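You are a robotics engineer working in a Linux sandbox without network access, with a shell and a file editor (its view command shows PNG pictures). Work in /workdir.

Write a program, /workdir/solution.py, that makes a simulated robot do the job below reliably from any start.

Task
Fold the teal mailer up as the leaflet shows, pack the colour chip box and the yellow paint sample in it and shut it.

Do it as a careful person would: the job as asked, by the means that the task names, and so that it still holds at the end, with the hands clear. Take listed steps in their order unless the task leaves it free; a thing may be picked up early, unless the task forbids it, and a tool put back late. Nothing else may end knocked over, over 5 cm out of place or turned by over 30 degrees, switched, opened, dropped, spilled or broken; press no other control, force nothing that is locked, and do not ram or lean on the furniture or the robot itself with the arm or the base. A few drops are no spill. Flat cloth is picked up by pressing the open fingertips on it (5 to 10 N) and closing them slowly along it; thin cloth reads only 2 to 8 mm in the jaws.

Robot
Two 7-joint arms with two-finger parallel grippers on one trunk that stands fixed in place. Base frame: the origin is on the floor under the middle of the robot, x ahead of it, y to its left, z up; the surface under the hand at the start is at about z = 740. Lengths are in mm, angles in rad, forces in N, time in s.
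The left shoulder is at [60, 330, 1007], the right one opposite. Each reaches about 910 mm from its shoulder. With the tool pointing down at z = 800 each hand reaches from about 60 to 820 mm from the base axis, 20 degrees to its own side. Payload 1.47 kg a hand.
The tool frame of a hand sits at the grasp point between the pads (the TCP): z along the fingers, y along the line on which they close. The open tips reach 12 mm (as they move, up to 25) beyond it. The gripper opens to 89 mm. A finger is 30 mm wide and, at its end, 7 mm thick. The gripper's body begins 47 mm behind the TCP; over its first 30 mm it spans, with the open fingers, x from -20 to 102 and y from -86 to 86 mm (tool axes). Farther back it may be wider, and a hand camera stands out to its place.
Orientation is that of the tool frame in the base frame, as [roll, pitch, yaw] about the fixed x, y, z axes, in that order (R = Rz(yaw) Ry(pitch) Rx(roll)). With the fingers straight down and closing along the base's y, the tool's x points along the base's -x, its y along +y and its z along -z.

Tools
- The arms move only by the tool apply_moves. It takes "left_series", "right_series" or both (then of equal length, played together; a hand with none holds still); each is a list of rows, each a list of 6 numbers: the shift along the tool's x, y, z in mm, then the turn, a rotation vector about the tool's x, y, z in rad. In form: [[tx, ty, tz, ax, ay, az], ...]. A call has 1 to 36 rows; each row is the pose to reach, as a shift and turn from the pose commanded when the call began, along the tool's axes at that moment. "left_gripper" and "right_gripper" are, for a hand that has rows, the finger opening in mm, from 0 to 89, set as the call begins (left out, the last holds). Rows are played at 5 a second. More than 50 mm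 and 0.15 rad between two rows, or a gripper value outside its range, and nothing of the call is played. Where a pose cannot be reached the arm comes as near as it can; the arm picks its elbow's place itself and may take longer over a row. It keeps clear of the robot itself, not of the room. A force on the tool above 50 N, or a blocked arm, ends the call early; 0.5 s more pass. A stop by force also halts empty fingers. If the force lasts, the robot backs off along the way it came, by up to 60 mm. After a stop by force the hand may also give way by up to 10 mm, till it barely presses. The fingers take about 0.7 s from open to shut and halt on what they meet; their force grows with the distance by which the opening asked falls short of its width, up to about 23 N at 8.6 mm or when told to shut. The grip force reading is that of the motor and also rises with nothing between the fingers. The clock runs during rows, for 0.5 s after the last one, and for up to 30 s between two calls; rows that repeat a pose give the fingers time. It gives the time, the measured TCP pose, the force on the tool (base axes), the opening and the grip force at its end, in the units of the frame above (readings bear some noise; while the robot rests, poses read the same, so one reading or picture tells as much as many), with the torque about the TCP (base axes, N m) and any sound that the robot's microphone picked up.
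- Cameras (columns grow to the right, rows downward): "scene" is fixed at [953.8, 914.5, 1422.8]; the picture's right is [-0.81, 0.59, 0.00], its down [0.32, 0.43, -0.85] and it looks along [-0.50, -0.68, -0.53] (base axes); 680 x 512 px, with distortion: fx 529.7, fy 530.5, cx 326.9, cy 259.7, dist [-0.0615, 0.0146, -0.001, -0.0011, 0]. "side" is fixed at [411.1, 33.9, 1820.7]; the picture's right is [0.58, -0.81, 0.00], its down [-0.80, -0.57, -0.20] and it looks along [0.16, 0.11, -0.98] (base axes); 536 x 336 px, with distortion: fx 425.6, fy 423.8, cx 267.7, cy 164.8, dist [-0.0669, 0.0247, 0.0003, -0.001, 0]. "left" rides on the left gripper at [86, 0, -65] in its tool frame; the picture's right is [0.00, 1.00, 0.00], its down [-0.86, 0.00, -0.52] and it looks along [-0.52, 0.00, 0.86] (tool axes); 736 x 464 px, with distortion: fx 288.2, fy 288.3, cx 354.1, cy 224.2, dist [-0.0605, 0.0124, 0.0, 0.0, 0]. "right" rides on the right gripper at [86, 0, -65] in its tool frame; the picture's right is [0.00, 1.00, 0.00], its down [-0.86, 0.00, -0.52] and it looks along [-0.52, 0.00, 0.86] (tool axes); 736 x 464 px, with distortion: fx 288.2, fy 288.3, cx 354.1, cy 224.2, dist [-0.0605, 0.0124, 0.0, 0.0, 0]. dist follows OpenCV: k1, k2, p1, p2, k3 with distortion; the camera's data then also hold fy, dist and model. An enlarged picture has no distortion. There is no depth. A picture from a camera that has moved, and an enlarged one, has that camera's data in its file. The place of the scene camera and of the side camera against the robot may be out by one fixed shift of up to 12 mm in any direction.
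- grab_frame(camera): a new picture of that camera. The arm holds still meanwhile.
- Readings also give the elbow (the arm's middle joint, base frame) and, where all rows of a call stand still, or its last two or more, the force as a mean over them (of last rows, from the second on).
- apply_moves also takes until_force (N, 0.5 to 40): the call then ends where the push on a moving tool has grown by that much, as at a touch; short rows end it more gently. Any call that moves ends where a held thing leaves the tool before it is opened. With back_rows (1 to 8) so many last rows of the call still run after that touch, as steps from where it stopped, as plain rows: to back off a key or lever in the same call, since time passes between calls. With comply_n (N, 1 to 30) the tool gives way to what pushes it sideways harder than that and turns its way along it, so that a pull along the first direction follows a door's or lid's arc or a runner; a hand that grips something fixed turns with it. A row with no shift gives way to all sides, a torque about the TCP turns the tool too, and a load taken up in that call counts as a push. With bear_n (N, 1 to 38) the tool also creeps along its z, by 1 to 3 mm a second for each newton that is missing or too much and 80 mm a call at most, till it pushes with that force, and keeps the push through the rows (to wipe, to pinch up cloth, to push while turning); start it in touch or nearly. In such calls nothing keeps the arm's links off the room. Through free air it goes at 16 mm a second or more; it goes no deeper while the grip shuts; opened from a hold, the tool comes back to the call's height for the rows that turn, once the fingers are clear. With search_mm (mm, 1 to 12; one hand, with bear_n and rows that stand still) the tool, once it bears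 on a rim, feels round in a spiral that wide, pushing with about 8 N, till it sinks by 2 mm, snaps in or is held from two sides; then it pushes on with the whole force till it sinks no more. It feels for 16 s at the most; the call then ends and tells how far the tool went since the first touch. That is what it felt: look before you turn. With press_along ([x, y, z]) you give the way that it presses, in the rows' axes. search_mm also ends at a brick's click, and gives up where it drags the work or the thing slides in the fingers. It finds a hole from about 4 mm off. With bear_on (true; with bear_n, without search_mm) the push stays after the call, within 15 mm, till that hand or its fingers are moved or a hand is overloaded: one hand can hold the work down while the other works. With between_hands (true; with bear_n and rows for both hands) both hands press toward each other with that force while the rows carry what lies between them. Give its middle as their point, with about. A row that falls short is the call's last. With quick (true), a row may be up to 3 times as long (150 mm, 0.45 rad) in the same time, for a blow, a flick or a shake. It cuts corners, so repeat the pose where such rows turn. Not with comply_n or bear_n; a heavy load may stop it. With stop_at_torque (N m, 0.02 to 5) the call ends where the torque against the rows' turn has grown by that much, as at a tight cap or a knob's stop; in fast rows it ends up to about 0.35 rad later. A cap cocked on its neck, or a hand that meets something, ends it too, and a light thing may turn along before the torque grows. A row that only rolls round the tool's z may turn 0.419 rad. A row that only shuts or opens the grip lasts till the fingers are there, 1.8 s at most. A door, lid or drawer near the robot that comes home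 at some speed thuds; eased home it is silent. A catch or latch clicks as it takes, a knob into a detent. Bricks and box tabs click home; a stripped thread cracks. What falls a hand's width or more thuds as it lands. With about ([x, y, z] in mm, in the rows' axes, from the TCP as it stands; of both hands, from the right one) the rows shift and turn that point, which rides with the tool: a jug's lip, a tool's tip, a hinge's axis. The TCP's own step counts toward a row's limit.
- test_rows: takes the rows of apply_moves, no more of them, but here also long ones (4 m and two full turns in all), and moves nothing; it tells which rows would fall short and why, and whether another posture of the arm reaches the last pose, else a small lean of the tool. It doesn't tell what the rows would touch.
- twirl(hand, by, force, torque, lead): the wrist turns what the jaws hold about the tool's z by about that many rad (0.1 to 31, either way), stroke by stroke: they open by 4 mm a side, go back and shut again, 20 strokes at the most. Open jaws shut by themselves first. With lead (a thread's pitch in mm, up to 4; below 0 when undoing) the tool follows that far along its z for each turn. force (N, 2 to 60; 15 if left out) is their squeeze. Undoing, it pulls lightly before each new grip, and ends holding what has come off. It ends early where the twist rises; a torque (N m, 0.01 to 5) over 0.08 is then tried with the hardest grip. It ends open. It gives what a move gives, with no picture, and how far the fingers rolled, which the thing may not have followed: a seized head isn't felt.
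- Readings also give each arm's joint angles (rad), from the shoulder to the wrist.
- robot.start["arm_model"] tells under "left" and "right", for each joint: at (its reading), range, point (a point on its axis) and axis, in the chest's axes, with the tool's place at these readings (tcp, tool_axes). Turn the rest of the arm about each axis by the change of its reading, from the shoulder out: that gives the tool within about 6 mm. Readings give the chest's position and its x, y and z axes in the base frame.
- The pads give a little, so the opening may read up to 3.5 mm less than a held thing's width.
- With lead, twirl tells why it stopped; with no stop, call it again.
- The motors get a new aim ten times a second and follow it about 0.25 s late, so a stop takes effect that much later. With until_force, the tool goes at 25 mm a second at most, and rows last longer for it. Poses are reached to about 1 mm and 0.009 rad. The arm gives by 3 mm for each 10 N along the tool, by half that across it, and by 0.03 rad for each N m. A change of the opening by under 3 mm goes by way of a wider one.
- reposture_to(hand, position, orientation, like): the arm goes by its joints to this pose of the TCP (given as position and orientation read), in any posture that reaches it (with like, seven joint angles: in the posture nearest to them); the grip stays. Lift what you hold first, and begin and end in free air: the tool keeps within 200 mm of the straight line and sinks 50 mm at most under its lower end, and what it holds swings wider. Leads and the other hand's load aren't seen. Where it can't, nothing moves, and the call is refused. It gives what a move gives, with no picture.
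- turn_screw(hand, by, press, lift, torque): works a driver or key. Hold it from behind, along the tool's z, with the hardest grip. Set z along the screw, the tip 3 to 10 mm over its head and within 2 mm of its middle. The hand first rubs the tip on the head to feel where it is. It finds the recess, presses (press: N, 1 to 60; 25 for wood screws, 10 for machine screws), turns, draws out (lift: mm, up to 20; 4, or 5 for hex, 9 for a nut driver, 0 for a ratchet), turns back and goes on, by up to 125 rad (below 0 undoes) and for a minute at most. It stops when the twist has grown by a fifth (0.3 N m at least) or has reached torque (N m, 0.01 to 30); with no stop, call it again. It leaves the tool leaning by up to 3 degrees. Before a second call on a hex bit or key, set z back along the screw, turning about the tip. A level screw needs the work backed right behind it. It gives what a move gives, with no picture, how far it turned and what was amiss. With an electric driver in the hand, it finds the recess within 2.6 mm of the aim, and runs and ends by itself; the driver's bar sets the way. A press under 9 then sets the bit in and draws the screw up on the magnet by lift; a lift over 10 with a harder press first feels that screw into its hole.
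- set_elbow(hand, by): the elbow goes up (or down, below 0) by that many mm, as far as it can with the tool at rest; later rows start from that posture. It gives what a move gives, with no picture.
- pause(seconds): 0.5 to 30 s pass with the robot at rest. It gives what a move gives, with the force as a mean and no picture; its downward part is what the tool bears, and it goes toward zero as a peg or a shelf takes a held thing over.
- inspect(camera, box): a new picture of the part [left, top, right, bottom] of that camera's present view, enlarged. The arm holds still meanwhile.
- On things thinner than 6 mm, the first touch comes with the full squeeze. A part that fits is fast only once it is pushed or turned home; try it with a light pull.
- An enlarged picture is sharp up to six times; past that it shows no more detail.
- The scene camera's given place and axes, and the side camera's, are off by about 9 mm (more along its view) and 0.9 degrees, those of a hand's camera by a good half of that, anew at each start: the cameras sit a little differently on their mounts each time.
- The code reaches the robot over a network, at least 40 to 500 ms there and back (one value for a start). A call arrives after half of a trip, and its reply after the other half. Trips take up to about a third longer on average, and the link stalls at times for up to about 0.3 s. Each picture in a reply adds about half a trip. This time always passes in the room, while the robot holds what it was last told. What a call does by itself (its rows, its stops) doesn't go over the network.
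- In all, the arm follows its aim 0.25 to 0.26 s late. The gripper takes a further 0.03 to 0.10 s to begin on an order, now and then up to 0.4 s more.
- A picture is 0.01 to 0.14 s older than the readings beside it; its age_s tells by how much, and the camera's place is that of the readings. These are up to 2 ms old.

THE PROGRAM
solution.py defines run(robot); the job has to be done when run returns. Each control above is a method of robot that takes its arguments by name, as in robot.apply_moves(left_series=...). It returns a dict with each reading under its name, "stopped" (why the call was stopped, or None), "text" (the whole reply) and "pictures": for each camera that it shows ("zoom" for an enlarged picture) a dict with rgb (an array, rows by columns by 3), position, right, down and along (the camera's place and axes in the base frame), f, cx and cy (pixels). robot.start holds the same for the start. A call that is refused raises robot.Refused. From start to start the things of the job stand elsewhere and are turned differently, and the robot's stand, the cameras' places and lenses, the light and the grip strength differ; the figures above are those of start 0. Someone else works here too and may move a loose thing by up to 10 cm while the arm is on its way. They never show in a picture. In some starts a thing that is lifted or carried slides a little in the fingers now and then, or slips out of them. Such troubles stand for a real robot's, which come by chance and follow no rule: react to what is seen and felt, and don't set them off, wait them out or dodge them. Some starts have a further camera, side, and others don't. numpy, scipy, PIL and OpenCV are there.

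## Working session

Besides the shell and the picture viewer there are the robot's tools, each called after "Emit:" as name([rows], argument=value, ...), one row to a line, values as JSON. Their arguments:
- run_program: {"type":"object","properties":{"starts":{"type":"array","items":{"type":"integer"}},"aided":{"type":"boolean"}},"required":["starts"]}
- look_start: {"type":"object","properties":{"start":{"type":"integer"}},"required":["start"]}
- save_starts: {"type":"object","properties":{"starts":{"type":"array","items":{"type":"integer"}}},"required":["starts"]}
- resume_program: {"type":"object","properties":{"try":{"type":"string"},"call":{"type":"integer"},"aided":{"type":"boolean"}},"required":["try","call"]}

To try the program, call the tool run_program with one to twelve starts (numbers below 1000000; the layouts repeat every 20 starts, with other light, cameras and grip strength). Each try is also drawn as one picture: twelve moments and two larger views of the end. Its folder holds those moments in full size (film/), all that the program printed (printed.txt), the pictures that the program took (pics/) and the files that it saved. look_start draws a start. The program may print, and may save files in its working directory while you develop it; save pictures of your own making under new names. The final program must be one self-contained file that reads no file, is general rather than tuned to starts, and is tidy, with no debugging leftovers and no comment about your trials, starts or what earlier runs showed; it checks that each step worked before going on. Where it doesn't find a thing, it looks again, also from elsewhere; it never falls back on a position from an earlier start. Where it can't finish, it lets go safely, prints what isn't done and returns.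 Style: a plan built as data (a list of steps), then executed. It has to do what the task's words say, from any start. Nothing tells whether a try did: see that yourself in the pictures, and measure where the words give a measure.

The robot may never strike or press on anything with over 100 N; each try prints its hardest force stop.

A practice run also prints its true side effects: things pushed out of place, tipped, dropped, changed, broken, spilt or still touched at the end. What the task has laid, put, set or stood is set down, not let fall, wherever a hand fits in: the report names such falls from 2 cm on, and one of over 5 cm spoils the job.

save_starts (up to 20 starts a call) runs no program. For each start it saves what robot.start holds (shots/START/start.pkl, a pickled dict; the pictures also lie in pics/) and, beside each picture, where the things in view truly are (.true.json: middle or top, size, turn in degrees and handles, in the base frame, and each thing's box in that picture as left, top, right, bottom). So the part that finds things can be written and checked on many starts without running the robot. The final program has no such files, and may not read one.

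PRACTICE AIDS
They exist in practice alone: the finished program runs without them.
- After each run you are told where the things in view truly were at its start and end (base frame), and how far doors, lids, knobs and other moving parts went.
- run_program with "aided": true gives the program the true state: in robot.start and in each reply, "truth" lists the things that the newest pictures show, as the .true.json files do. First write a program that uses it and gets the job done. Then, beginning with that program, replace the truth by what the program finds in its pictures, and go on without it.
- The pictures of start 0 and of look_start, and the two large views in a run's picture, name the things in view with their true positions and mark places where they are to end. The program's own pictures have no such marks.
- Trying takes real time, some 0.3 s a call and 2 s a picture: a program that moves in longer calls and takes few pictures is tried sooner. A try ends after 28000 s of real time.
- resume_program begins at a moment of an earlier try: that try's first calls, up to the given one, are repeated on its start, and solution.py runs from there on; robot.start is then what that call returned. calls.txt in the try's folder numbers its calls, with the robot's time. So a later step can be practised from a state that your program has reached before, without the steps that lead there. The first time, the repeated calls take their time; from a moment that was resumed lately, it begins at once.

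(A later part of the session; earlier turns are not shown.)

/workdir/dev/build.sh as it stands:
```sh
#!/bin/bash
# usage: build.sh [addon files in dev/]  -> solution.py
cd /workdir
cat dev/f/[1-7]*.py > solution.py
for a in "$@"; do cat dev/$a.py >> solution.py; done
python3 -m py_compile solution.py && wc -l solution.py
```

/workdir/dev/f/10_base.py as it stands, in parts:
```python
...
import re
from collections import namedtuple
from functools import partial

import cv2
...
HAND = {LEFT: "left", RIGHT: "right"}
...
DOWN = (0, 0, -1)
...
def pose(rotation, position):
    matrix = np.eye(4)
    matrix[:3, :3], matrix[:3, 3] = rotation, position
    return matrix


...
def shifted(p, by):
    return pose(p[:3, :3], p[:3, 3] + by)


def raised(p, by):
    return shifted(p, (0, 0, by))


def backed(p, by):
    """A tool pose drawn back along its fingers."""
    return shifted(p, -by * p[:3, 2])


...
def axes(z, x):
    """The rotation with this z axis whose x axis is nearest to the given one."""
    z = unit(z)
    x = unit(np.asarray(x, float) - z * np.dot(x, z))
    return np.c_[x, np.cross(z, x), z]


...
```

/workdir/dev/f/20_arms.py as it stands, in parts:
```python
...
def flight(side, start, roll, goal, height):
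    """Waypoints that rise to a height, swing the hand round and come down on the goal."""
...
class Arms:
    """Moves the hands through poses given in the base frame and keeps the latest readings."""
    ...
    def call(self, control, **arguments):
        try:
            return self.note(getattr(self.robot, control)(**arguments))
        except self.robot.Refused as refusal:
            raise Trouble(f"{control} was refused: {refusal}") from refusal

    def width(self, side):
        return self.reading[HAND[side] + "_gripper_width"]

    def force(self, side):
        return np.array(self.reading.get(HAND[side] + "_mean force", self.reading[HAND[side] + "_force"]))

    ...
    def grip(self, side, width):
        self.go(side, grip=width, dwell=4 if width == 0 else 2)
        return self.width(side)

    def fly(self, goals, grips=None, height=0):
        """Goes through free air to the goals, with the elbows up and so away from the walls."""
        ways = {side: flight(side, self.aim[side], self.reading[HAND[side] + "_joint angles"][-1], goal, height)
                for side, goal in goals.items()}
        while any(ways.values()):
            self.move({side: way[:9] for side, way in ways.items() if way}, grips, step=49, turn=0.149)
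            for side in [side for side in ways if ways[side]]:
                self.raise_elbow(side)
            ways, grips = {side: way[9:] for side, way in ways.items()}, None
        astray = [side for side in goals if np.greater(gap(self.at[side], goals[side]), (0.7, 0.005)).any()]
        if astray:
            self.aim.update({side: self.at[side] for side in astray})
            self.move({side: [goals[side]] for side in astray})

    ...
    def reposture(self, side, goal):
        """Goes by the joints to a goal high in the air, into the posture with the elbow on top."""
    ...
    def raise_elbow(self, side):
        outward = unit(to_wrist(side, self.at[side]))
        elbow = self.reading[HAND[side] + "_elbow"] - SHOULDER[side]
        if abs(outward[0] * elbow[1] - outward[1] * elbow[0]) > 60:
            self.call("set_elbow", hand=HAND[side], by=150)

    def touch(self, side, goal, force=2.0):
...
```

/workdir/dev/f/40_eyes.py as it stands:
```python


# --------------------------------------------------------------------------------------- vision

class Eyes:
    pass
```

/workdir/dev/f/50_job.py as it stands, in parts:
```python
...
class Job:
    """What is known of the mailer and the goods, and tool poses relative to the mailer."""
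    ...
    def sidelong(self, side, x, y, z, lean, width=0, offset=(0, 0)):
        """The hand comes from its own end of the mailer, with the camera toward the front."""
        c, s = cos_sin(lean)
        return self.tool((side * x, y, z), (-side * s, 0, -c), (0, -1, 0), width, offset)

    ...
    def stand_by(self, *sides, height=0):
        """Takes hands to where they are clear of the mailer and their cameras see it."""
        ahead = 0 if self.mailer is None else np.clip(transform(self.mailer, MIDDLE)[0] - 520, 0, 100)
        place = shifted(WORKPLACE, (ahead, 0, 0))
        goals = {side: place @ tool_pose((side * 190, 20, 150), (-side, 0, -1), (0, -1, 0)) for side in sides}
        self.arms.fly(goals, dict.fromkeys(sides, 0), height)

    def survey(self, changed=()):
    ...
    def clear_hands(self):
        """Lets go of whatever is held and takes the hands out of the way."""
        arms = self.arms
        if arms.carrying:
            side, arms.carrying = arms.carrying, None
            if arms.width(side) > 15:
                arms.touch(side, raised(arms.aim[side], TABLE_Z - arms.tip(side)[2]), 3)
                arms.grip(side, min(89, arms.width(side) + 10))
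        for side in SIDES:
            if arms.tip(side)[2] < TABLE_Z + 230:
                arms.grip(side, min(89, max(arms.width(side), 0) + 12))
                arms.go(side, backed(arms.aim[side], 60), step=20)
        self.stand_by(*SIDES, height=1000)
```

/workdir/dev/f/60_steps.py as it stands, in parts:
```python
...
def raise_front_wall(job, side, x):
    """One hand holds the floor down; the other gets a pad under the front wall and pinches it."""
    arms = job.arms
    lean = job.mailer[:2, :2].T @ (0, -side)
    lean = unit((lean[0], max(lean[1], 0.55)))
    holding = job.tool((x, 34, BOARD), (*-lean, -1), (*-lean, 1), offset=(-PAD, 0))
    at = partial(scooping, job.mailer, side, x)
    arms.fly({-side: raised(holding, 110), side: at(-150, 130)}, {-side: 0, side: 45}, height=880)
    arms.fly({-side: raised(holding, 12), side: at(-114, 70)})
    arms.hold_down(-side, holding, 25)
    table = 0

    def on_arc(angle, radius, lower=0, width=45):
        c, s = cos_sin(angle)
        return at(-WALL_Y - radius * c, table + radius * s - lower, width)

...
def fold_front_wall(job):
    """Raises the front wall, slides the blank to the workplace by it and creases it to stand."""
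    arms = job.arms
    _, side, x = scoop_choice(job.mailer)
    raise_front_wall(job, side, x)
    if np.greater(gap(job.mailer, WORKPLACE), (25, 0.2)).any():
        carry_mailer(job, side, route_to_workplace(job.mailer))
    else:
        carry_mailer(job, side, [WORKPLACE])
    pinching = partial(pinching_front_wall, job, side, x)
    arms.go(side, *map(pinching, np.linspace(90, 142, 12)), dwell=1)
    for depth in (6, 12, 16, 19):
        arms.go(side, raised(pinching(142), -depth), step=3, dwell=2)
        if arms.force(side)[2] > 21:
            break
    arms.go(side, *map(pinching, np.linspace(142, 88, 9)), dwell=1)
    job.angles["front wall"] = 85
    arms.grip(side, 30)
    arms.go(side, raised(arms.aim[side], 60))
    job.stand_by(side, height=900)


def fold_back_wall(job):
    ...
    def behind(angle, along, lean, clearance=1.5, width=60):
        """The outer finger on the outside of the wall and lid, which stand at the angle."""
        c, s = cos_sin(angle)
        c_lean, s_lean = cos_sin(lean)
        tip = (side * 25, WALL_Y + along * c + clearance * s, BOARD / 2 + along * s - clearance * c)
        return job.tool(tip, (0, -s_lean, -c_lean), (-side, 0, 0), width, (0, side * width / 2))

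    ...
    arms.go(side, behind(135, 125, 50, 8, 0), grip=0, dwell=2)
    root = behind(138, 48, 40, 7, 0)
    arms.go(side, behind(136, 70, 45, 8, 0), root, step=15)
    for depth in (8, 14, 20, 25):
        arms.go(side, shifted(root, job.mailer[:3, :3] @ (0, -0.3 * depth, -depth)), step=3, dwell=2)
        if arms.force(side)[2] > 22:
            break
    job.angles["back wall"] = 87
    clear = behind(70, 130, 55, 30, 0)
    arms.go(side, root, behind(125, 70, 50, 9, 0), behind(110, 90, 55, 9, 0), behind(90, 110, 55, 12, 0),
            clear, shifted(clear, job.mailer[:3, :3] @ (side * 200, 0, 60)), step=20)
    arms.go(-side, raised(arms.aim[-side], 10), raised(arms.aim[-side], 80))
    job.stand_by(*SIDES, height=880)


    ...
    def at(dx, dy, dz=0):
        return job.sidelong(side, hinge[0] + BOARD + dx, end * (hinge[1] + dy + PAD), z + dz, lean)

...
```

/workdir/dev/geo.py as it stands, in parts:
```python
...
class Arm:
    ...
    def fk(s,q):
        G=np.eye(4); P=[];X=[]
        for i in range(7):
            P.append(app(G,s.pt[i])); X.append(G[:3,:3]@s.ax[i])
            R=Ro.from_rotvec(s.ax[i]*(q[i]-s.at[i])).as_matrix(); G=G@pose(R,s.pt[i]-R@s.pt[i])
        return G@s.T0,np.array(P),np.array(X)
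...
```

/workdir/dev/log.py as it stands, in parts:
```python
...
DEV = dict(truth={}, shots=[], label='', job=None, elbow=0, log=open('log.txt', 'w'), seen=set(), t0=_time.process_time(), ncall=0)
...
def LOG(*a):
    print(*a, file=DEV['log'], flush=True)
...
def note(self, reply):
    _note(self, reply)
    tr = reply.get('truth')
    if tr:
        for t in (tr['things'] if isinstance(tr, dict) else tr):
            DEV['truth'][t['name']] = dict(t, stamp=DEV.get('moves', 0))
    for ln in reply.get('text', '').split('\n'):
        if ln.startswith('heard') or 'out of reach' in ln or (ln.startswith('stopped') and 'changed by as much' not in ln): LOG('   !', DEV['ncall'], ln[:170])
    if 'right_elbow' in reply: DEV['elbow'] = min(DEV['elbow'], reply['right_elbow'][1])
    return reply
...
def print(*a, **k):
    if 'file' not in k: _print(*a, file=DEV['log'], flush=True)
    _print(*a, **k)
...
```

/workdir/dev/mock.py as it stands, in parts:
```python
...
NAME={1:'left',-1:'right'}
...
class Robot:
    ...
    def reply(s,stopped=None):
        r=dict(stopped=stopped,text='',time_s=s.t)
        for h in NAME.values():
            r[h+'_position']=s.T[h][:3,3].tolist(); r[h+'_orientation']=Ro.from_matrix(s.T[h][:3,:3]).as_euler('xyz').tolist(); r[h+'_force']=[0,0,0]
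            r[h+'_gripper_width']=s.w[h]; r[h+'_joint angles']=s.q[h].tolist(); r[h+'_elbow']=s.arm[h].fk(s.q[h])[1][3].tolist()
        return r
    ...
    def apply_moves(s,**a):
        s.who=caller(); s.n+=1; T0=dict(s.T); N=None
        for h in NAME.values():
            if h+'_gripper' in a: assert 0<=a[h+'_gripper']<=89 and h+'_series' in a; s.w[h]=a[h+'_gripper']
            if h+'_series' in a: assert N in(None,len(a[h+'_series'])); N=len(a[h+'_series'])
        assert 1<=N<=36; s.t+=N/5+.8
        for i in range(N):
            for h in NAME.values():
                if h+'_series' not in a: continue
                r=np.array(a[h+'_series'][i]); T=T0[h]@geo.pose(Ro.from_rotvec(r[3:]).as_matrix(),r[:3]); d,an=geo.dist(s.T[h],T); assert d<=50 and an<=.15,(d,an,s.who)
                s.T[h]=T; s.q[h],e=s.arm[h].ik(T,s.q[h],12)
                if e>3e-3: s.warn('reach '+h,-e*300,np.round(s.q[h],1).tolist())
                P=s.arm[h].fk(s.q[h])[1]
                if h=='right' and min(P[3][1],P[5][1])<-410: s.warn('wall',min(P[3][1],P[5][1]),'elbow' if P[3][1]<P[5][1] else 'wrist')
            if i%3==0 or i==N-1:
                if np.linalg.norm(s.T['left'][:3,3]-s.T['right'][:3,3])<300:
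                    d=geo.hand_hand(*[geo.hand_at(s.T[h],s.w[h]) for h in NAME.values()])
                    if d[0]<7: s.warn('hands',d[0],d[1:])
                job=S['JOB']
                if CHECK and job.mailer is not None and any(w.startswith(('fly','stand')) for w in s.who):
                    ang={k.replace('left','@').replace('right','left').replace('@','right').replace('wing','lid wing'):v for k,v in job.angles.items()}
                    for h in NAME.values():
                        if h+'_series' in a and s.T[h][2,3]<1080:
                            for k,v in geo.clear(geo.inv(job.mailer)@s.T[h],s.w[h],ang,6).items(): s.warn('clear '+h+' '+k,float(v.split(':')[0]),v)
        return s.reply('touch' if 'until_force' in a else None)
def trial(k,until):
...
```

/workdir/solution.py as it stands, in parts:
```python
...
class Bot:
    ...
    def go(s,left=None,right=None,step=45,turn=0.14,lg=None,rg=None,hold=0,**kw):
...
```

```bash
cd /workdir && sed -i 's/side: at(-150, 130)}/side: at(-114, 100)}/; s/{-side: 0, side: 45}, height=880/{-side: 0, side: 45}, height=865/' dev/f/60_steps.py && python3 - <<'E'
p='dev/mock.py'; s=open(p).read()
s=s.replace("        return s.reply('touch' if","        if os.environ.get('Q'): print(s.who[:2],[(h[0],np.round(s.q[h],1).tolist(),np.round(s.arm[h].fk(s.q[h])[1][3]).tolist()) for h in NAME.values() if h+'_series' in a])\n        return s.reply('touch' if")
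open(p,'w').write(s)
E
Q=1 python3 dev/mock.py "fold up the back" 12 | tail -28 | cut -c1-200;  python3 dev/mock.py "fold up the back" 3 19 | cut -c1-150
```

```text
['raise_front_wall:641', 'fold_front_wall:672'] [('r', [0.1, 0.7, 0.1, 1.5, -0.0, 1.0, -1.0], [287.0, -303.0, 1197.0])]
['raise_front_wall:642', 'fold_front_wall:672'] [('r', [0.1, 0.9, 0.1, 1.3, -0.0, 1.1, -1.0], [317.0, -305.0, 1155.0])]
['raise_front_wall:645', 'fold_front_wall:672'] [('r', [0.1, 0.7, 0.1, 1.5, -0.0, 1.0, -1.0], [296.0, -304.0, 1186.0])]
['raise_front_wall:646', 'fold_front_wall:672'] [('r', [0.1, 0.7, 0.1, 1.5, -0.0, 1.0, -1.0], [287.0, -302.0, 1197.0])]
['raise_front_wall:648', 'fold_front_wall:672'] [('r', [0.1, 0.7, 0.1, 1.6, -0.1, 0.9, -0.9], [277.0, -298.0, 1208.0])]
['raise_front_wall:650', 'fold_front_wall:672'] [('l', [0.2, 0.6, 0.4, 1.8, 1.0, 0.4, -1.8], [248.0, 264.0, 1228.0])]
['fly:268', 'stand_by:426'] [('l', [-0.0, 0.3, 0.2, 2.0, 1.0, 0.9, -1.0], [197.0, 327.0, 1271.0])]
['fly:268', 'stand_by:426'] [('l', [-0.2, 0.3, 0.0, 1.9, 0.8, 1.2, -0.6], [204.0, 352.0, 1267.0])]
['carry_mailer:663', 'fold_front_wall:674'] [('r', [0.4, 0.6, 0.2, 1.8, -0.1, 0.8, -0.6], [242.0, -237.0, 1223.0])]
['carry_mailer:663', 'fold_front_wall:674'] [('r', [0.4, 0.6, 0.2, 1.7, -0.1, 0.8, -0.7], [248.0, -235.0, 1217.0])]
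['carry_mailer:663', 'fold_front_wall:674'] [('r', [0.4, 0.6, 0.2, 1.7, -0.2, 0.9, -0.8], [254.0, -232.0, 1210.0])]
['carry_mailer:663', 'fold_front_wall:674'] [('r', [0.4, 0.8, 0.2, 1.5, -0.2, 0.9, -0.9], [273.0, -225.0, 1186.0])]
['fold_front_wall:678'] [('r', [1.6, 1.0, -1.1, 1.9, -1.8, -0.1, 1.3], [93.0, -70.0, 1147.0])]
['fold_front_wall:680'] [('r', [1.6, 1.0, -1.1, 1.9, -1.8, -0.1, 1.3], [97.0, -70.0, 1147.0])]
['fold_front_wall:680'] [('r', [1.6, 1.0, -1.0, 1.9, -1.8, -0.0, 1.4], [101.0, -70.0, 1147.0])]
['fold_front_wall:680'] [('r', [1.6, 1.0, -1.0, 1.9, -1.9, -0.0, 1.4], [103.0, -70.0, 1146.0])]
['fold_front_wall:680'] [('r', [1.6, 1.0, -1.0, 1.9, -1.9, -0.0, 1.4], [104.0, -70.0, 1145.0])]
['fold_front_wall:683'] [('r', [0.7, 1.5, -1.8, 0.4, -1.4, -1.6, 1.9], [311.0, -172.0, 1026.0])]
['grip:260', 'fold_front_wall:685'] [('r', [0.7, 1.5, -1.8, 0.4, -1.4, -1.6, 1.9], [311.0, -172.0, 1026.0])]
['fold_front_wall:686'] [('r', [0.7, 1.5, -2.0, 0.4, -1.2, -1.6, 1.9], [309.0, -169.0, 1035.0])]
['fly:268', 'stand_by:426'] [('r', [0.7, 1.1, -1.0, 1.0, -1.9, -1.5, 2.1], [290.0, -184.0, 1126.0])]
['fly:268', 'stand_by:426'] [('r', [0.1, 0.6, -0.2, 1.6, -2.2, -1.2, 2.5], [274.0, -323.0, 1214.0])]
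['fly:268', 'stand_by:426'] [('r', [0.0, 0.6, -0.2, 1.7, -2.2, -1.2, 2.5], [274.0, -331.0, 1214.0])]
12 94s 44 calls way ['yel'] push 0 scoop [664.0, -1.0, -28.0] parked [[540.0, 345.0], [538.0, -492.0]] []
     ('reach right', 'fold_front_wall:683') (np.float64(-54.2), [0.7, 1.5, -1.8, 0.4, -1.4, -1.6, 1.9])
     ('reach right', 'grip:260<fold_front_wall:685') (np.float64(-54.2), [0.7, 1.5, -1.8, 0.4, -1.4, -1.6, 1.9])
     ('reach right', 'fold_front_wall:686') (np.float64(-75.4), [0.7, 1.5, -2.0, 0.4, -1.2, -1.6, 1.9])
     ('reach right', 'fly:268<stand_by:426') (np.float64(-103.9), [0.7, 1.5, -2.2, 0.4, -1.0, -1.6, 2.0])
3 90s 41 calls way [] push 80 scoop [763.0, 1.0, -28.0] parked [[530.0, 342.0], [489.0, -320.0]] []
     ('wall', 'fly:268<stand_by:426') (np.float64(-478.8), 'elbow')
19 114s 54 calls way ['col'] push 40 scoop [716.0, 1.0, 28.0] parked [[666.0, 409.0], [540.0, -265.0]] []
```

```bash
cd /workdir && python3 - <<'E'
p='dev/f/60_steps.py'; s=open(p).read()
s=s.replace("""    arms.go(side, *map(pinching, np.linspace(90, 142, 12)), dwell=1)
""","""    for angles in np.linspace(94, 142, 12).reshape(3, 4):
        arms.go(side, *map(pinching, angles))
        arms.raise_elbow(side)
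""")
open(p,'w').write(s)
E
python3 dev/mock.py "fold up the back" 12 | cut -c1-150; dev/build.sh aid log
```

```text
12 95s 46 calls way ['yel'] push 0 scoop [664.0, -1.0, -28.0] parked [[540.0, 345.0], [538.0, -492.0]] []
1195 solution.py
```

Emit:
run_program(starts=[9], aided=true)

```text
start 9: the program ran to its end; ended at 297 s after 146 calls; force stops 0; side effects: none; picture: runs/045_start9/film.png
truly, at the start (base frame, mm): teal mailer middle [504.0, 56.0, 741.0], turned -100.0 degrees; colour chip box middle [534.0, -185.0, 748.0], turned -107.0 degrees; teal mailer inside top [508.0, 55.0, 743.0], turned -100.0 degrees; yellow paint sample middle [611.0, 310.0, 750.0], turned 91.0 degrees; teal mailer left inner wall middle [536.0, 231.0, 741.0], turned to -0.0 degrees (shut 90.0, open 0.0); teal mailer left wall top middle [531.0, 199.0, 741.0], turned to -0.0 degrees (shut 90.0, open 0.0); teal mailer left front ear middle [445.0, 171.0, 741.0], turned to -0.0 degrees (shut 90.0, open 0.0); teal mailer right inner wall middle [472.0, -119.0, 741.0], turned to -0.0 degrees (shut 90.0, open 0.0); teal mailer left outer wall middle [525.0, 167.0, 741.0], turned to -0.0 degrees (shut 90.0, open 0.0); teal mailer right wall top middle [478.0, -87.0, 741.0], turned to -0.0 degrees (shut 90.0, open 0.0); teal mailer right outer wall middle [484.0, -55.0, 741.0], turned to -0.0 degrees (shut 90.0, open 0.0); teal mailer right front ear middle [407.0, -30.0, 741.0], turned to -0.0 degrees (shut 90.0, open 0.0); teal mailer right back ear middle [564.0, -59.0, 741.0], turned to 0.0 degrees (shut 90.0, open 0.0); teal mailer left back ear middle [601.0, 142.0, 741.0], turned to 0.0 degrees (shut 90.0, open 0.0); teal mailer front wall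 middle [425.0, 71.0, 741.0], turned to 0.0 degrees (shut 90.0, open 0.0); teal mailer right lid wing middle [645.0, -65.0, 741.0], turned to 0.0 degrees (shut 90.0, open 0.0)
truly, at the end (base frame, mm): teal mailer middle [541.0, 38.0, 742.0], turned 89.0 degrees; colour chip box middle [540.0, -265.0, 748.0], turned 180.0 degrees; teal mailer inside top [537.0, 38.0, 743.0], turned 89.0 degrees; yellow paint sample middle [541.0, 345.0, 750.0], turned -180.0 degrees; teal mailer right lid wing middle [486.0, 133.0, 851.0], turned to 0.1 degrees (shut 90.0, open 0.0); teal mailer left lid wing middle [483.0, -54.0, 851.0], turned to 0.6 degrees (shut 90.0, open 0.0); teal mailer right front ear middle [600.0, 140.0, 769.0], turned to -3.3 degrees (shut 90.0, open 0.0); teal mailer tuck flap middle [481.0, 39.0, 926.0], turned to 1.3 degrees (shut 90.0, open 0.0); teal mailer lid middle [484.0, 39.0, 850.0], turned to -0.1 degrees (shut 90.0, open 0.0); teal mailer front wall middle [597.0, 37.0, 770.0], turned to 80.1 degrees (shut 90.0, open 0.0); teal mailer left inner wall middle [538.0, -139.0, 742.0], turned to 0.1 degrees (shut 90.0, open 0.0); teal mailer right outer wall middle [543.0, 151.0, 742.0], turned to 0.0 degrees (shut 90.0, open 0.0); teal mailer right back ear middle [483.0, 141.0, 769.0], turned to -16.8 degrees (shut 90.0, open 0.0); teal mailer right wall top middle [543.0, 184.0, 742.0], turned to 0.0 degrees (shut 90.0, open 0.0); teal mailer left wall top middle [538.0, -108.0, 742.0], turned to -0.1 degrees (shut 90.0, open 0.0); teal mailer left back ear middle [480.0, -62.0, 769.0], turned to -16.8 degrees (shut 90.0, open 0.0)
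truly, parts that move: teal mailer left inner wall turns from 90 (shut) to 0 (open) degrees: -0 at the start, -0 to 0.9 on the way, 0.1 at the end; teal mailer left wall top turns from 90 (shut) to 0 (open) degrees: -0 at the start, -0.8 to -0 on the way, -0.1 at the end; teal mailer left front ear turns from 90 (shut) to 0 (open) degrees: -0 at the start, -16.4 to -0 on the way, -3.3 at the end; teal mailer right inner wall turns from 90 (shut) to 0 (open) degrees: -0 at the start, -0 to -0 on the way, 0 at the end; teal mailer left outer wall turns from 90 (shut) to 0 (open) degrees: -0 at the start, -0.1 to 0.8 on the way, 0 at the end; teal mailer right wall top turns from 90 (shut) to 0 (open) degrees: -0 at the start, -0 to 0.1 on the way, 0 at the end; teal mailer right outer wall turns from 90 (shut) to 0 (open) degrees: -0 at the start, -0 to 0.1 on the way, 0 at the end; teal mailer right front ear turns from 90 (shut) to 0 (open) degrees: -0 at the start, -16.4 to -0 on the way, -3.3 at the end
Trying to fold up the back wall: out of reach.
Trying to fold in the right ears: out of reach.
Giving up: out of reach.
Not done: fold in the right ears; fold in the left ears; roll in the left side wall; roll in the right side wall; pack the yellow paint sample; pack the colour chip box; fold the lid's left wing; fold the lid's right wing; fold the tuck flap; shut the lid.
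```

```bash
cd /workdir && ls runs/045_start9; sed 's/\.0\b//g; s/, /,/g' runs/045_start9/log.txt | cut -c1-190 | awk 'NR>22'
```

```text
calls.txt
film
film.png
log.txt
pics
printed.txt
shots.pkl
solution.py
state_106.pkl
state_141.pkl
state_15.pkl
state_63.pkl
  27 pick_up<park L[-269,59.4,34.3] F[-0.4,-0.6,-0.1] w68 E-332
  28 touch<pick_up L[-269.6,59.8,9.8] F[0.3,-0.1,-0.7] w68 E-332
  29 grip<pick_up L[-269.6,59.9,4.9] F[0,0.1,0] w39.1 E-332
  30 fly<park L[-283.9,8.7,18.8] F[-0.4,0.3,-0.6] w39.1 E-332
   ! 31 left hand out of reach,approached as far as the arm can: row 1
   elbow left [ 222.  215. 1230.] [ 219.  304. 1256.] 
  32 fly<park L[-291,-16.4,19.1] F[-0.4,0,-0.5] w39.1 E-332
   ! 33 left hand out of reach,approached as far as the arm can: row 1
   elbow left [ 205.  272. 1256.] [ 206.  300. 1267.] 
  34 fly<park L[-291,-15.8,19.8] F[-0.1,-0.8,-0.9] w39.1 E-332
  35 set_down<park L[-291.1,-15.7,13.7] F[-0.9,-0.7,-1.2] w39.1 E-332
  36 touch<set_down L[-290.8,-16.5,5.3] F[0.2,-0.5,1.1] w39.1 E-332
  37 grip<set_down L[-290.4,-15.9,9.7] F[-0.2,0,-0.1] w65.4 E-332
  38 set_down<park L[-290.4,-15.2,50.2] F[-0.1,0.6,0.3] w65.4 E-332
  39 fly<stand_by L[-179.5,8,150.1] F[-0.8,0.5,1.2] w0.1 E-332
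   ! 40 left hand out of reach,approached as far as the arm can: row 1
   elbow left [ 188.  296. 1273.] [ 180.  330. 1279.] 
  41 fly<stand_by L[-177.4,8.6,149.8] F[-0.4,0.3,-0.6] w0.1 E-332
  42 fly<pick_up R[215.7,74.3,142.6] F[-0.3,0.1,-0.1] w73.2 E-323
  43 fly<pick_up R[232.2,73.1,114.6] F[-0.8,-0.6,0.4] w73.2 E-306
  44 fly<pick_up R[232,72.3,113.4] F[0.2,0,-0.9] w73.2 E-310
  46 fly<pick_up R[232.5,72.3,57.4] F[0.3,0.7,-0.4] w73.2 E-304
  47 fly<pick_up R[231.3,72.3,59.6] F[-0.5,-0.4,-1] w73.2 E-304
  49 pick_up<park R[230.4,73,35.9] F[0.1,0.7,0.5] w73.2 E-303
  50 touch<pick_up R[231.2,72,13.6] F[0.2,0.7,0.3] w73.2 E-301
  51 grip<pick_up R[231,72.2,8.4] F[-0.2,-0.2,-0] w44.9 E-300
  52 fly<park R[293.2,87.6,22] F[-0.5,-0.6,0.5] w44.9 E-306
  53 fly<park R[308.4,92.3,22] F[-0,0.7,-0.3] w44.9 E-301
  54 fly<park R[309.8,92.4,21.8] F[-0.3,0.2,-0.8] w44.9 E-301
  55 set_down<park R[309.4,92.5,16.6] F[-0.5,0.1,-0.5] w44.9 E-306
  56 touch<set_down R[309.7,92.9,8.8] F[-0.1,-1,1] w44.9 E-305
  57 grip<set_down R[309.7,92.9,13.6] F[-0,0.2,0.1] w70 E-305
  58 set_down<park R[309.1,92.4,52.8] F[-0.2,0.2,-0.3] w70 E-305
  59 fly<stand_by R[194.6,75,149.9] F[-0.1,1.1,-0.2] w0.1 E-331
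  60 fly<stand_by R[195.5,75.9,149.3] F[0.6,-0.1,-0.6] w0.1 E-329
== move the goods out of the way call 63 t=112 cpu=1 E-332 clicks 0 M(504,56,-100.3)  | (541,345,-180) (540,-265,180)
   true M(504,56,-100.3)  | (541,345,-180) (540,-265,180)
  64 fly<raise_front_wall L[-106.7,-38.1,126.4] F[0.8,0.2,0.3] w44.7 R[79.7,52.6,136] F[0.5,-0.7,0.3] w0.1 E-309
  65 fly<raise_front_wall L[-27.5,-90.7,102.5] F[0.7,0.3,-0.6] w44.7 R[-36.9,29.2,124.5] F[0.5,0.1,0.1] w0.1 E-277
  66 fly<raise_front_wall L[-27.4,-90.8,102.4] F[-0.1,0.1,0.1] w44.7 E-277
  67 fly<raise_front_wall L[-28.4,-91.5,102.6] F[-0.1,-0.4,0.2] w44.7 R[-37.4,28.4,123.5] F[-0.7,1.4,-0.3] w0.1 E-278
  68 fly<raise_front_wall L[-29.4,-91.1,71.7] F[0.1,0.1,-0.3] w44.7 R[-36.8,28.9,25.6] F[0.5,0.2,-0.4] w0.1 E-266
  69 fly<raise_front_wall L[-27.2,-91.4,72.6] F[-0.1,-1.4,0.8] w44.7 E-266
  70 touch<hold_down R[-37.8,29.8,13.6] F[0.7,0.2,1.1] w0.1 E-262
  71 hold_down<raise_front_wall R[-37.4,29.1,12.8] F[-1.3,1.1,17.9] w0.1 E-264
  72 raise_front_wall<fold_front_wall L[-26.9,-92.1,9.1] F[-0.4,-0.1,0.4] w44.7 R[-37.4,29.1,12.8] F[-1.8,1.5,26.4] w0.1 E-264
  73 touch<raise_front_wall L[-26.5,-92,3.4] F[-0.4,-0.4,0.1] w44.7 R[-37.4,29.1,12.8] F[-2,1.6,26.4] w0.1 E-264
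  74 raise_front_wall<fold_front_wall L[-27.7,-54,53.9] F[-1.5,-13.6,15.6] w47.5 R[-37.2,30.4,13.1] F[-3.6,2.4,24.4] w0.1 E-266
  75 raise_front_wall<fold_front_wall L[-28.2,-89.3,11.8] F[0.3,0.2,-0.2] w45 R[-37.2,30.4,13.1] F[-2.6,2.3,24.6] w0.1 E-267
  76 raise_front_wall<fold_front_wall L[-28.3,-60.5,35.8] F[-0.2,-2.5,0.6] w45.6 R[-37.2,30.3,13.1] F[-2.9,3,25.2] w0.1 E-267
  77 raise_front_wall<fold_front_wall L[-27.5,-43.7,31.5] F[0.7,-5,0.6] w20.6 R[-37.1,30.4,13.1] F[-2.5,2.9,25] w0.1 E-267
  78 raise_front_wall<fold_front_wall L[-27.6,-50.1,30.7] F[1.4,-0.2,0] w3.3 R[-37.1,30.4,13.1] F[-2.1,2.7,26.1] w0.1 E-267
  79 raise_front_wall<fold_front_wall R[37.4,61.3,87.1] F[-0.5,0.5,0.6] w0.1 E-306
  80 fly<stand_by R[117.8,66.7,119.4] F[-0.7,0.2,-0.3] w0.1 E-318
  81 fly<stand_by R[199.3,71.3,134.5] F[-0.1,0.3,0.2] w0.1 E-331
  82 fly<stand_by R[195.9,75.9,151] F[0.1,-0.1,0.4] w0.1 E-330
  83 carry_mailer<fold_front_wall L[-54.1,-88.4,31.6] F[-0.4,-1.3,1.5] w2.9 E-330
  84 carry_mailer<fold_front_wall L[-86.2,-1.6,31.2] F[-0.3,-0.1,0.9] w2.9 E-330
  85 carry_mailer<fold_front_wall L[-85.6,-2.9,32] F[0.6,0.3,0] w2.9 E-330
   ! 86 left hand out of reach,approached as far as the arm can: row 1
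   elbow left [ 200.  192. 1229.] [ 212.  213. 1234.] 
  87 carry_mailer<fold_front_wall L[-101.3,-33.7,31.9] F[-0.2,-0.4,1.7] w2.9 E-330
   ! 88 left hand out of reach,approached as far as the arm can: row 1
   elbow left [ 226.  159. 1183.] [ 235.  182. 1194.] 
  89 fold_front_wall L[-27.6,-43,31.1] F[-0,0.2,1.4] w2.9 E-331
   ! 90 left hand out of reach,approached as far as the arm can: row 1
   elbow left [ 181.  159. 1220.] [ 189.  174. 1225.] 
  91 fold_front_wall L[-28.1,-34.3,26.4] F[-0.6,-1.1,1] w2.9 E-330
   ! 92 left hand out of reach,approached as far as the arm can: row 1
   elbow left [ 141.  129. 1212.] [ 210.  209. 1236.] 
  93 fold_front_wall L[-27.3,-29,22.3] F[0.9,0.3,4.4] w3.3 E-330
  94 fold_front_wall L[-27.7,-28.9,20.1] F[2.4,2.9,10.4] w2.9 E-330
  95 fold_front_wall L[-28.2,-28.9,19.1] F[3.8,7.3,19.5] w2.9 E-330
  96 fold_front_wall L[-29.6,-31.6,18.7] F[3.3,5.2,23.6] w2.9 E-330
  97 fold_front_wall L[-26.9,-53,31.7] F[0.7,0.4,0.6] w2.9 E-330
  98 grip<fold_front_wall L[-27.1,-52.9,31.5] F[0,0.1,-0.2] w30 E-330
  99 fold_front_wall L[-27.6,-53.3,91.9] F[0,-0.1,0] w30 E-330
  100 fly<stand_by L[69.1,-20.5,139.9] F[-0.2,-0.5,-0.5] w0 E-330
  101 fly<stand_by L[177.6,15.2,148.3] F[0.9,-0.7,0.5] w0 E-330
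  102 fly<stand_by L[190.5,19.4,149.4] F[0.3,0.6,-0.2] w0 E-330
  103 fly<stand_by L[189.7,20,149.4] F[0.2,0.5,-0.4] w0 E-330
== fold up the front wall call 106 t=203 cpu=1 E-331 clicks 0 M(540,42,90) FW=84 | (541,345,-180) (540,-265,180)
   true M(540,42,90) FW=84 | (541,345,-180) (540,-265,180)
  107 fly<fold_back_wall R[-175.5,-2.3,135.3] F[-0.4,-0.1,0] w59.8 E-312
  108 fly<fold_back_wall R[-159,-1,19.9] F[0.3,-0.5,-0.6] w59.8 E-273
  109 fly<fold_back_wall R[-156.5,0.4,18.2] F[0.7,-0.7,-0.6] w59.8 E-274
  110 touch<hold_down R[-155.8,0.6,6.8] F[0.2,0,1.2] w59.8 E-274
  111 hold_down<fold_back_wall R[-156.1,1.6,5.8] F[0.9,1.5,19.2] w62.2 E-271
  112 fly<fold_back_wall L[120.7,120,147.2] F[0.2,-0.4,-0.2] w60.6 R[-156.1,1.7,5.7] F[1,3.3,27.7] w61.9 E-271
   ! 113 left hand out of reach,approached as far as the arm can: row 1
   elbow left [  21.  400. 1295.] [  12.  363. 1298.] 
  114 fly<fold_back_wall L[42.3,232.8,143.5] F[0.6,-0.2,-0.6] w60.6 R[-156.1,1.8,5.7] F[1.3,2.7,26.6] w61.9 E-271
  115 fly<fold_back_wall L[25.6,258.2,74.6] F[0.6,0.5,0.5] w60.6 R[-156.1,1.8,5.7] F[0.9,4,27.1] w61.9 E-271
  116 fly<fold_back_wall L[24.6,258.3,74.8] F[-0.9,0.2,-0.1] w60.6 R[-156.1,1.8,5.7] F[1.7,2.8,27.1] w61.9 E-271
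  117 fold_back_wall L[25.4,222.3,-4.3] F[1.6,2.5,0.1] w61 R[-156.2,1.4,5.7] F[1.2,2.8,26.8] w61.9 E-271
  118 fold_back_wall L[24.2,-100.5,155.1] F[0.2,-0.4,2.2] w60 R[-156.2,1.5,5.7] F[1.8,2.6,25.7] w61.9 E-271
  119 fold_back_wall L[23.4,-57.3,126.2] F[-0.8,0.6,1] w60.3 R[-156.2,1.6,5.7] F[1.4,3.6,26.6] w61.9 E-271
  120 fold_back_wall L[23.8,-30.6,94.5] F[-0.4,1.1,0.7] w0.2 R[-156.2,1.6,5.7] F[1.2,2.6,26.2] w61.9 E-271
  121 fold_back_wall L[23.5,20,39] F[0.7,1.3,2] w0.2 R[-156.2,1.5,5.6] F[1.6,3.2,26.4] w61.9 E-271
  122 fold_back_wall L[22.6,17.6,32.9] F[0.6,1.8,6.4] w0.2 R[-156.2,1.5,5.6] F[1.3,2.5,26.1] w61.9 E-271
  123 fold_back_wall L[22.5,15.1,30.2] F[1.6,4.6,13] w0.2 R[-156.2,1.5,5.6] F[1.6,2.6,25.7] w61.9 E-271
  124 fold_back_wall L[22.3,13.1,27.3] F[2,6.4,19] w0.2 R[-156.2,1.5,5.6] F[1.6,2.1,25.8] w61.9 E-271
  125 fold_back_wall L[22.4,11.6,24.7] F[3.5,8.7,25] w0.2 R[-156.2,1.5,5.6] F[1.6,1.7,25.7] w61.9 E-271
   ! 126 left hand out of reach,approached as far as the arm can: row 21 (row 21: the arm would meet the robot's body; short by 10 mm and 0 rad)
  126 fold_back_wall L[160.6,123.4,153] F[0.7,-0.6,-0.1] w0.2 R[-156.3,1.4,5.6] F[1,2.5,27.5] w61.9 E-271
Trying to fold up the back wall: out of reach.
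  127 grip<clear_hands L[160.3,123.1,152.9] F[0.1,-0.1,0] w12 R[-156.3,1.4,5.6] F[1.3,3.1,26.1] w61.9 E-271
  128 clear_hands L[159.8,171.2,186.9] F[-0,0.8,-0.1] w12 R[-156.3,1.4,5.6] F[1.9,2.8,25.9] w61.9 E-271
  129 grip<clear_hands R[-156.5,1.9,4.1] F[3.1,-0.2,17.7] w76.4 E-270
   ! 130 stopped in row 3 (right hand): the held thing left the tool; the commanded pose is now the measured one
  130 clear_hands R[-166.6,5.6,17.9] F[0,-0.6,1.5] w73.5 E-272
  131 clear_hands R[-172.2,4.9,62.8] F[-0.3,-0.6,0] w73.5 E-286
  132 fly<stand_by L[171.2,113.9,241.2] F[-0.1,0.2,-0.8] w0 R[-180.4,12.4,235.3] F[-0.7,-0.2,1.5] w0 E-319
   ! 133 left hand out of reach,approached as far as the arm can: row 1
   elbow left [ 130.  539. 1208.] [  48.  467. 1268.] 
  134 fly<stand_by L[181.7,49,240.7] F[-0.3,1.4,0.2] w0 R[-192.4,22,147.8] F[0.8,0.2,0.9] w0 E-321
   ! 135 left hand out of reach,approached as far as the arm can: row 1
   elbow left [ 215.  536. 1156.] [ 192.  504. 1210.] 
  136 fly<stand_by L[187.1,20.3,149.7] F[-0.4,0.3,-0.2] w0 E-322
   ! 137 left hand out of reach,approached as far as the arm can: row 1
   elbow left [ 265.  532. 1081.] [ 261.  507. 1138.] 
  138 fly<stand_by L[187.9,20.1,150.2] F[0.5,-0.3,1] w0 R[-191,19.5,150.1] F[0.6,-0.2,-0.2] w0 E-324
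== fold up the back wall call 141 t=284 cpu=1 E-324 clicks 0 M(541,38,88.9) FW=84 BW=87 Lbe=-17 Rbe=-17 | (541,345,-180) (540,-265,180)
   true M(541,38,88.9) Lbe=-17 Rbe=-17 FW=80 BW=87 | (541,345,-180) (540,-265,180)
  142 fly<hold_front_wall L[122.3,-20.3,133.9] F[0.1,0,0.1] w40 E-324
   ! 143 left hand out of reach,approached as far as the arm can: row 1
   elbow left [ 321.  419. 1116.] [ 318.  396. 1143.] 
   ! 144 left hand out of reach,approached as far as the arm can: row 7 (row 7: the arm is stretched; short by 12 mm and 0.105 rad)
  144 fly<hold_front_wall L[72.4,-50.7,120.6] F[0.4,-0.5,0] w40 E-324
Trying to fold in the right ears: out of reach.
  145 grip<clear_hands L[73.1,-50.8,122.2] F[0.2,-0.1,-0.2] w52.1 E-324
   ! 146 left hand out of reach,approached as far as the arm can: row 2 (row 2: joint 6 at its end (1 is at the shoulder); short by 18 mm and 0 rad)
  146 clear_hands L[83.6,-51.3,142.3] F[0.5,-0.1,-0.4] w52.1 E-324
Giving up: out of reach.
Not done: fold in the right ears; fold in the left ears; roll in the left side wall; roll in the right side wall; pack the yellow paint sample; pack the colour chip box; fold the lid's left 
```

```bash
cd /workdir && python3 - <<'E'
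p='dev/f/60_steps.py'; s=open(p).read()
s=s.replace("""    clear = behind(70, 130, 55, 30, 0)
""","")
s=s.replace("""            clear, shifted(clear, job.mailer[:3, :3] @ (side * 200, 0, 60)), step=20)
""","""            behind(70, 130, 45, 30, 0), step=20)
    arms.go(side, behind(70, 150, 15, 45, 0), job.sidelong(side, 230, 130, 200, 10))
""")
open(p,'w').write(s)
p='dev/f/20_arms.py'; s=open(p).read()
s=s.replace("(0.7, 0.005)","(2, 0.012)")
s=s.replace("""        ways = {side: flight(side, self.aim[side], self.reading[HAND[side] + "_joint angles"][-1], goal, height)
                for side, goal in goals.items()}""","""        ways = {side: flight(side, self.aim[side], self.joints(side)[6], goal, height)
                for side, goal in goals.items()}""")
s=s.replace("""    def force(self, side):""","""    def joints(self, side):
        return self.reading[HAND[side] + "_joint angles"]

    def force(self, side):""")
s=s.replace("> 60:\n            self.call(\"set_elbow\"","> 70:\n            self.call(\"set_elbow\"")
open(p,'w').write(s)
p='dev/f/50_job.py'; s=open(p).read()
s=s.replace("""        self.arms.fly(goals, dict.fromkeys(sides, 0), height)
""","""        for side in sides:
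            if self.arms.joints(side)[5] < 0:
                self.unwind(side)
        self.arms.fly(goals, dict.fromkeys(sides, 0), height)

    def unwind(self, side):
        \"\"\"Brings an arm whose wrist has bent over backward into its usual posture, high beside the work.\"\"\"
        with suppress(Trouble):
            self.arms.go(side, raised(self.arms.aim[side], 1020 - self.arms.aim[side][2, 3]))
        self.arms.reposture(side, pose(axes(DOWN, (1, 0, 0)), (480, 40 + side * 280, 1040)))
""")
s=s.replace("""                arms.grip(side, min(89, max(arms.width(side), 0) + 12))
                arms.go(side, backed(arms.aim[side], 60), step=20)
""","""                with suppress(Trouble):
                    arms.grip(side, min(89, max(arms.width(side), 0) + 12))
                    arms.go(side, backed(arms.aim[side], 60), step=20)
""")
open(p,'w').write(s)
p='dev/f/10_base.py'; s=open(p).read()
s=s.replace("from collections import namedtuple\n","from collections import namedtuple\nfrom contextlib import suppress\n")
open(p,'w').write(s)
p='dev/log.py'; s=open(p).read()
s=s.replace("""or 'out of reach' in ln or""","""or ('out of reach' in ln and not ln.endswith('row 1')) or""")
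s=s.replace("""w{self.width(s)}\"""","""w{self.width(s)} q6={self.joints(s)[5]:.1f}\"""")
s=s.replace("""_init = Job.__init__""","""_fly = Arms.fly
def fly(self, goals, *a, **k):
    n = DEV['ncall']; _fly(self, goals, *a, **k)
    LOG('   fly err', [np.round(self.at[s][:3, 3] - g[:3, 3], 1).tolist() for s, g in goals.items()])
_init = Job.__init__""")
open(p,'w').write(s)
E
cat > dev/l.sh <<'EOF'
#!/bin/bash
# l.sh RUN [from to]  : show log
d=$(ls -d /workdir/runs/$1* | tail -1)
if [ -z "$2" ]; then grep -E '^(==|   true|   !|Try|Giv|Not|The)' $d/log.txt | sed 's/\.0\b//g; s/, /,/g' | cut -c1-210
else awk -v a=$2 -v b=$3 '{ if ($1 ~ /^[0-9]+$/) n=$1; if (n>=a && n<=b) print }' $d/log.txt | sed 's/\.0\b//g; s/, /,/g' | cut -c1-180; fi
EOF
chmod +x dev/l.sh; Q=1 python3 dev/mock.py "fold in the right" 2 | tail -9 | cut -c1-200; dev/build.sh aid log
```

```text
['fold_back_wall:730'] [('l', [0.9, 0.4, -0.4, 2.3, -1.8, 0.3, 0.8], [170.0, 219.0, 1261.0])]
['fold_back_wall:730'] [('l', [0.9, 0.4, -0.4, 2.2, -1.8, 0.2, 0.8], [174.0, 216.0, 1257.0])]
['fold_back_wall:730'] [('l', [0.9, 0.4, -0.4, 2.2, -1.9, 0.2, 0.8], [177.0, 213.0, 1254.0])]
['fold_back_wall:734'] [('l', [1.1, -0.1, -0.3, 2.6, -1.5, 0.6, 0.6], [78.0, 328.0, 1304.0])]
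['fold_back_wall:736'] [('l', [0.8, -0.5, -0.7, 2.5, -0.2, 1.1, 0.3], [7.0, 429.0, 1283.0])]
['fold_back_wall:737'] [('r', [-0.0, 0.3, 0.4, 2.1, 0.2, 0.7, 1.8], [198.0, -315.0, 1271.0])]
['fly:272', 'stand_by:433'] [('l', [1.8, -0.4, -1.9, 2.2, 0.5, 0.9, -0.4], [143.0, 448.0, 1267.0]), ('r', [-0.3, 0.2, 0.5, 2.2, 0.6, 0.8, 0.6], [160.0, -334.0, 1287.0])]
['fly:272', 'stand_by:433'] [('r', [-0.5, 0.2, 0.6, 2.2, 0.9, 1.0, -0.5], [155.0, -350.0, 1289.0])]
2 127s 56 calls way [] push 0 scoop [522.0, -1.0, 28.0] parked [[589.0, 459.0], [542.0, -325.0]] []
1213 solution.py
```

Emit:
run_program(starts=[2], aided=true)

```text
start 2: the program ran to its end; ended at 647 s after 343 calls; force stops 0; side effects: none; picture: runs/046_start2/film.png
truly, at the start (base frame, mm): teal mailer middle [550.0, 85.0, 741.0], turned -78.0 degrees; colour chip box middle [542.0, -325.0, 748.0], turned -25.0 degrees; teal mailer inside top [554.0, 86.0, 743.0], turned -78.0 degrees; yellow paint sample middle [589.0, 459.0, 750.0], turned -58.0 degrees; teal mailer left inner wall middle [514.0, 259.0, 741.0], turned to -0.0 degrees (shut 90.0, open 0.0); teal mailer left wall top middle [520.0, 228.0, 741.0], turned to -0.0 degrees (shut 90.0, open 0.0); teal mailer left outer wall middle [527.0, 196.0, 741.0], turned to -0.0 degrees (shut 90.0, open 0.0); teal mailer left front ear middle [451.0, 169.0, 741.0], turned to -0.0 degrees (shut 90.0, open 0.0); teal mailer left back ear middle [607.0, 202.0, 741.0], turned to 0.0 degrees (shut 90.0, open 0.0); teal mailer right front ear middle [493.0, -32.0, 741.0], turned to -0.0 degrees (shut 90.0, open 0.0); teal mailer front wall middle [471.0, 69.0, 741.0], turned to 0.0 degrees (shut 90.0, open 0.0); teal mailer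 right inner wall middle [586.0, -89.0, 741.0], turned to -0.0 degrees (shut 90.0, open 0.0); teal mailer right wall top middle [580.0, -58.0, 741.0], turned to -0.0 degrees (shut 90.0, open 0.0); teal mailer right outer wall middle [573.0, -26.0, 741.0], turned to -0.0 degrees (shut 90.0, open 0.0); teal mailer left lid wing middle [688.0, 209.0, 741.0], turned to 0.0 degrees (shut 90.0, open 0.0); teal mailer back wall middle [629.0, 102.0, 741.0], turned to -0.0 degrees (shut 90.0, open 0.0)
truly, at the end (base frame, mm): teal mailer middle [547.0, 38.0, 741.0], turned 89.0 degrees; colour chip box middle [541.0, 14.0, 751.0], turned -2.0 degrees; teal mailer inside top [543.0, 38.0, 743.0], turned 89.0 degrees; yellow paint sample middle [546.0, 79.0, 753.0], turned 1.0 degrees; teal mailer right wall top middle [548.0, 118.0, 801.0], turned to 86.2 degrees (shut 90.0, open 0.0); teal mailer right lid wing middle [547.0, 110.0, 777.0], turned to 89.0 degrees (shut 90.0, open 0.0); teal mailer right outer wall middle [549.0, 121.0, 771.0], turned to 89.5 degrees (shut 90.0, open 0.0); teal mailer right inner wall middle [548.0, 114.0, 772.0], turned to 93.1 degrees (shut 90.0, open 0.0); teal mailer right back ear middle [520.0, 119.0, 769.0], turned to 89.5 degrees (shut 90.0, open 0.0); teal mailer lid middle [547.0, 38.0, 798.0], turned to 91.3 degrees (shut 90.0, open 0.0); teal mailer right front ear middle [579.0, 117.0, 771.0], turned to 89.4 degrees (shut 90.0, open 0.0); teal mailer back wall middle [496.0, 39.0, 771.0], turned to 91.3 degrees (shut 90.0, open 0.0); teal mailer tuck flap middle [596.0, 37.0, 770.0], turned to 88.2 degrees (shut 90.0, open 0.0); teal mailer front wall middle [600.0, 37.0, 771.0], turned to 87.2 degrees (shut 90.0, open 0.0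); teal mailer left wall top middle [545.0, -42.0, 800.0], turned to 92.5 degrees (shut 90.0, open 0.0); teal mailer left lid wing middle [544.0, -35.0, 777.0], turned to 89.0 degrees (shut 90.0, open 0.0)
truly, parts that move: teal mailer left inner wall turns from 90 (shut) to 0 (open) degrees: -0 at the start, -0 to 109.4 on the way, 86.8 at the end; teal mailer left wall top turns from 90 (shut) to 0 (open) degrees: -0 at the start, -0.7 to 97.8 on the way, 92.5 at the end; teal mailer left outer wall turns from 90 (shut) to 0 (open) degrees: -0 at the start, -0.1 to 90.4 on the way, 89.5 at the end; teal mailer left front ear turns from 90 (shut) to 0 (open) degrees: -0 at the start, -14.4 to 163.8 on the way, 89.4 at the end; teal mailer left back ear turns from 90 (shut) to 0 (open) degrees: 0 at the start, -29.8 to 156.3 on the way, 89.5 at the end; teal mailer right front ear turns from 90 (shut) to 0 (open) degrees: -0 at the start, -14.4 to 166.1 on the way, 89.4 at the end; teal mailer front wall turns from 90 (shut) to 0 (open) degrees: 0 at the start, 0 to 143.5 on the way, 87.2 at the end; teal mailer right inner wall turns from 90 (shut) to 0 (open) degrees: -0 at the start, -0 to 108.6 on the way, 93.1 at the end
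Trying to shut the lid: out of reach.
Giving up: out of reach.
Not done: shut the lid.
```

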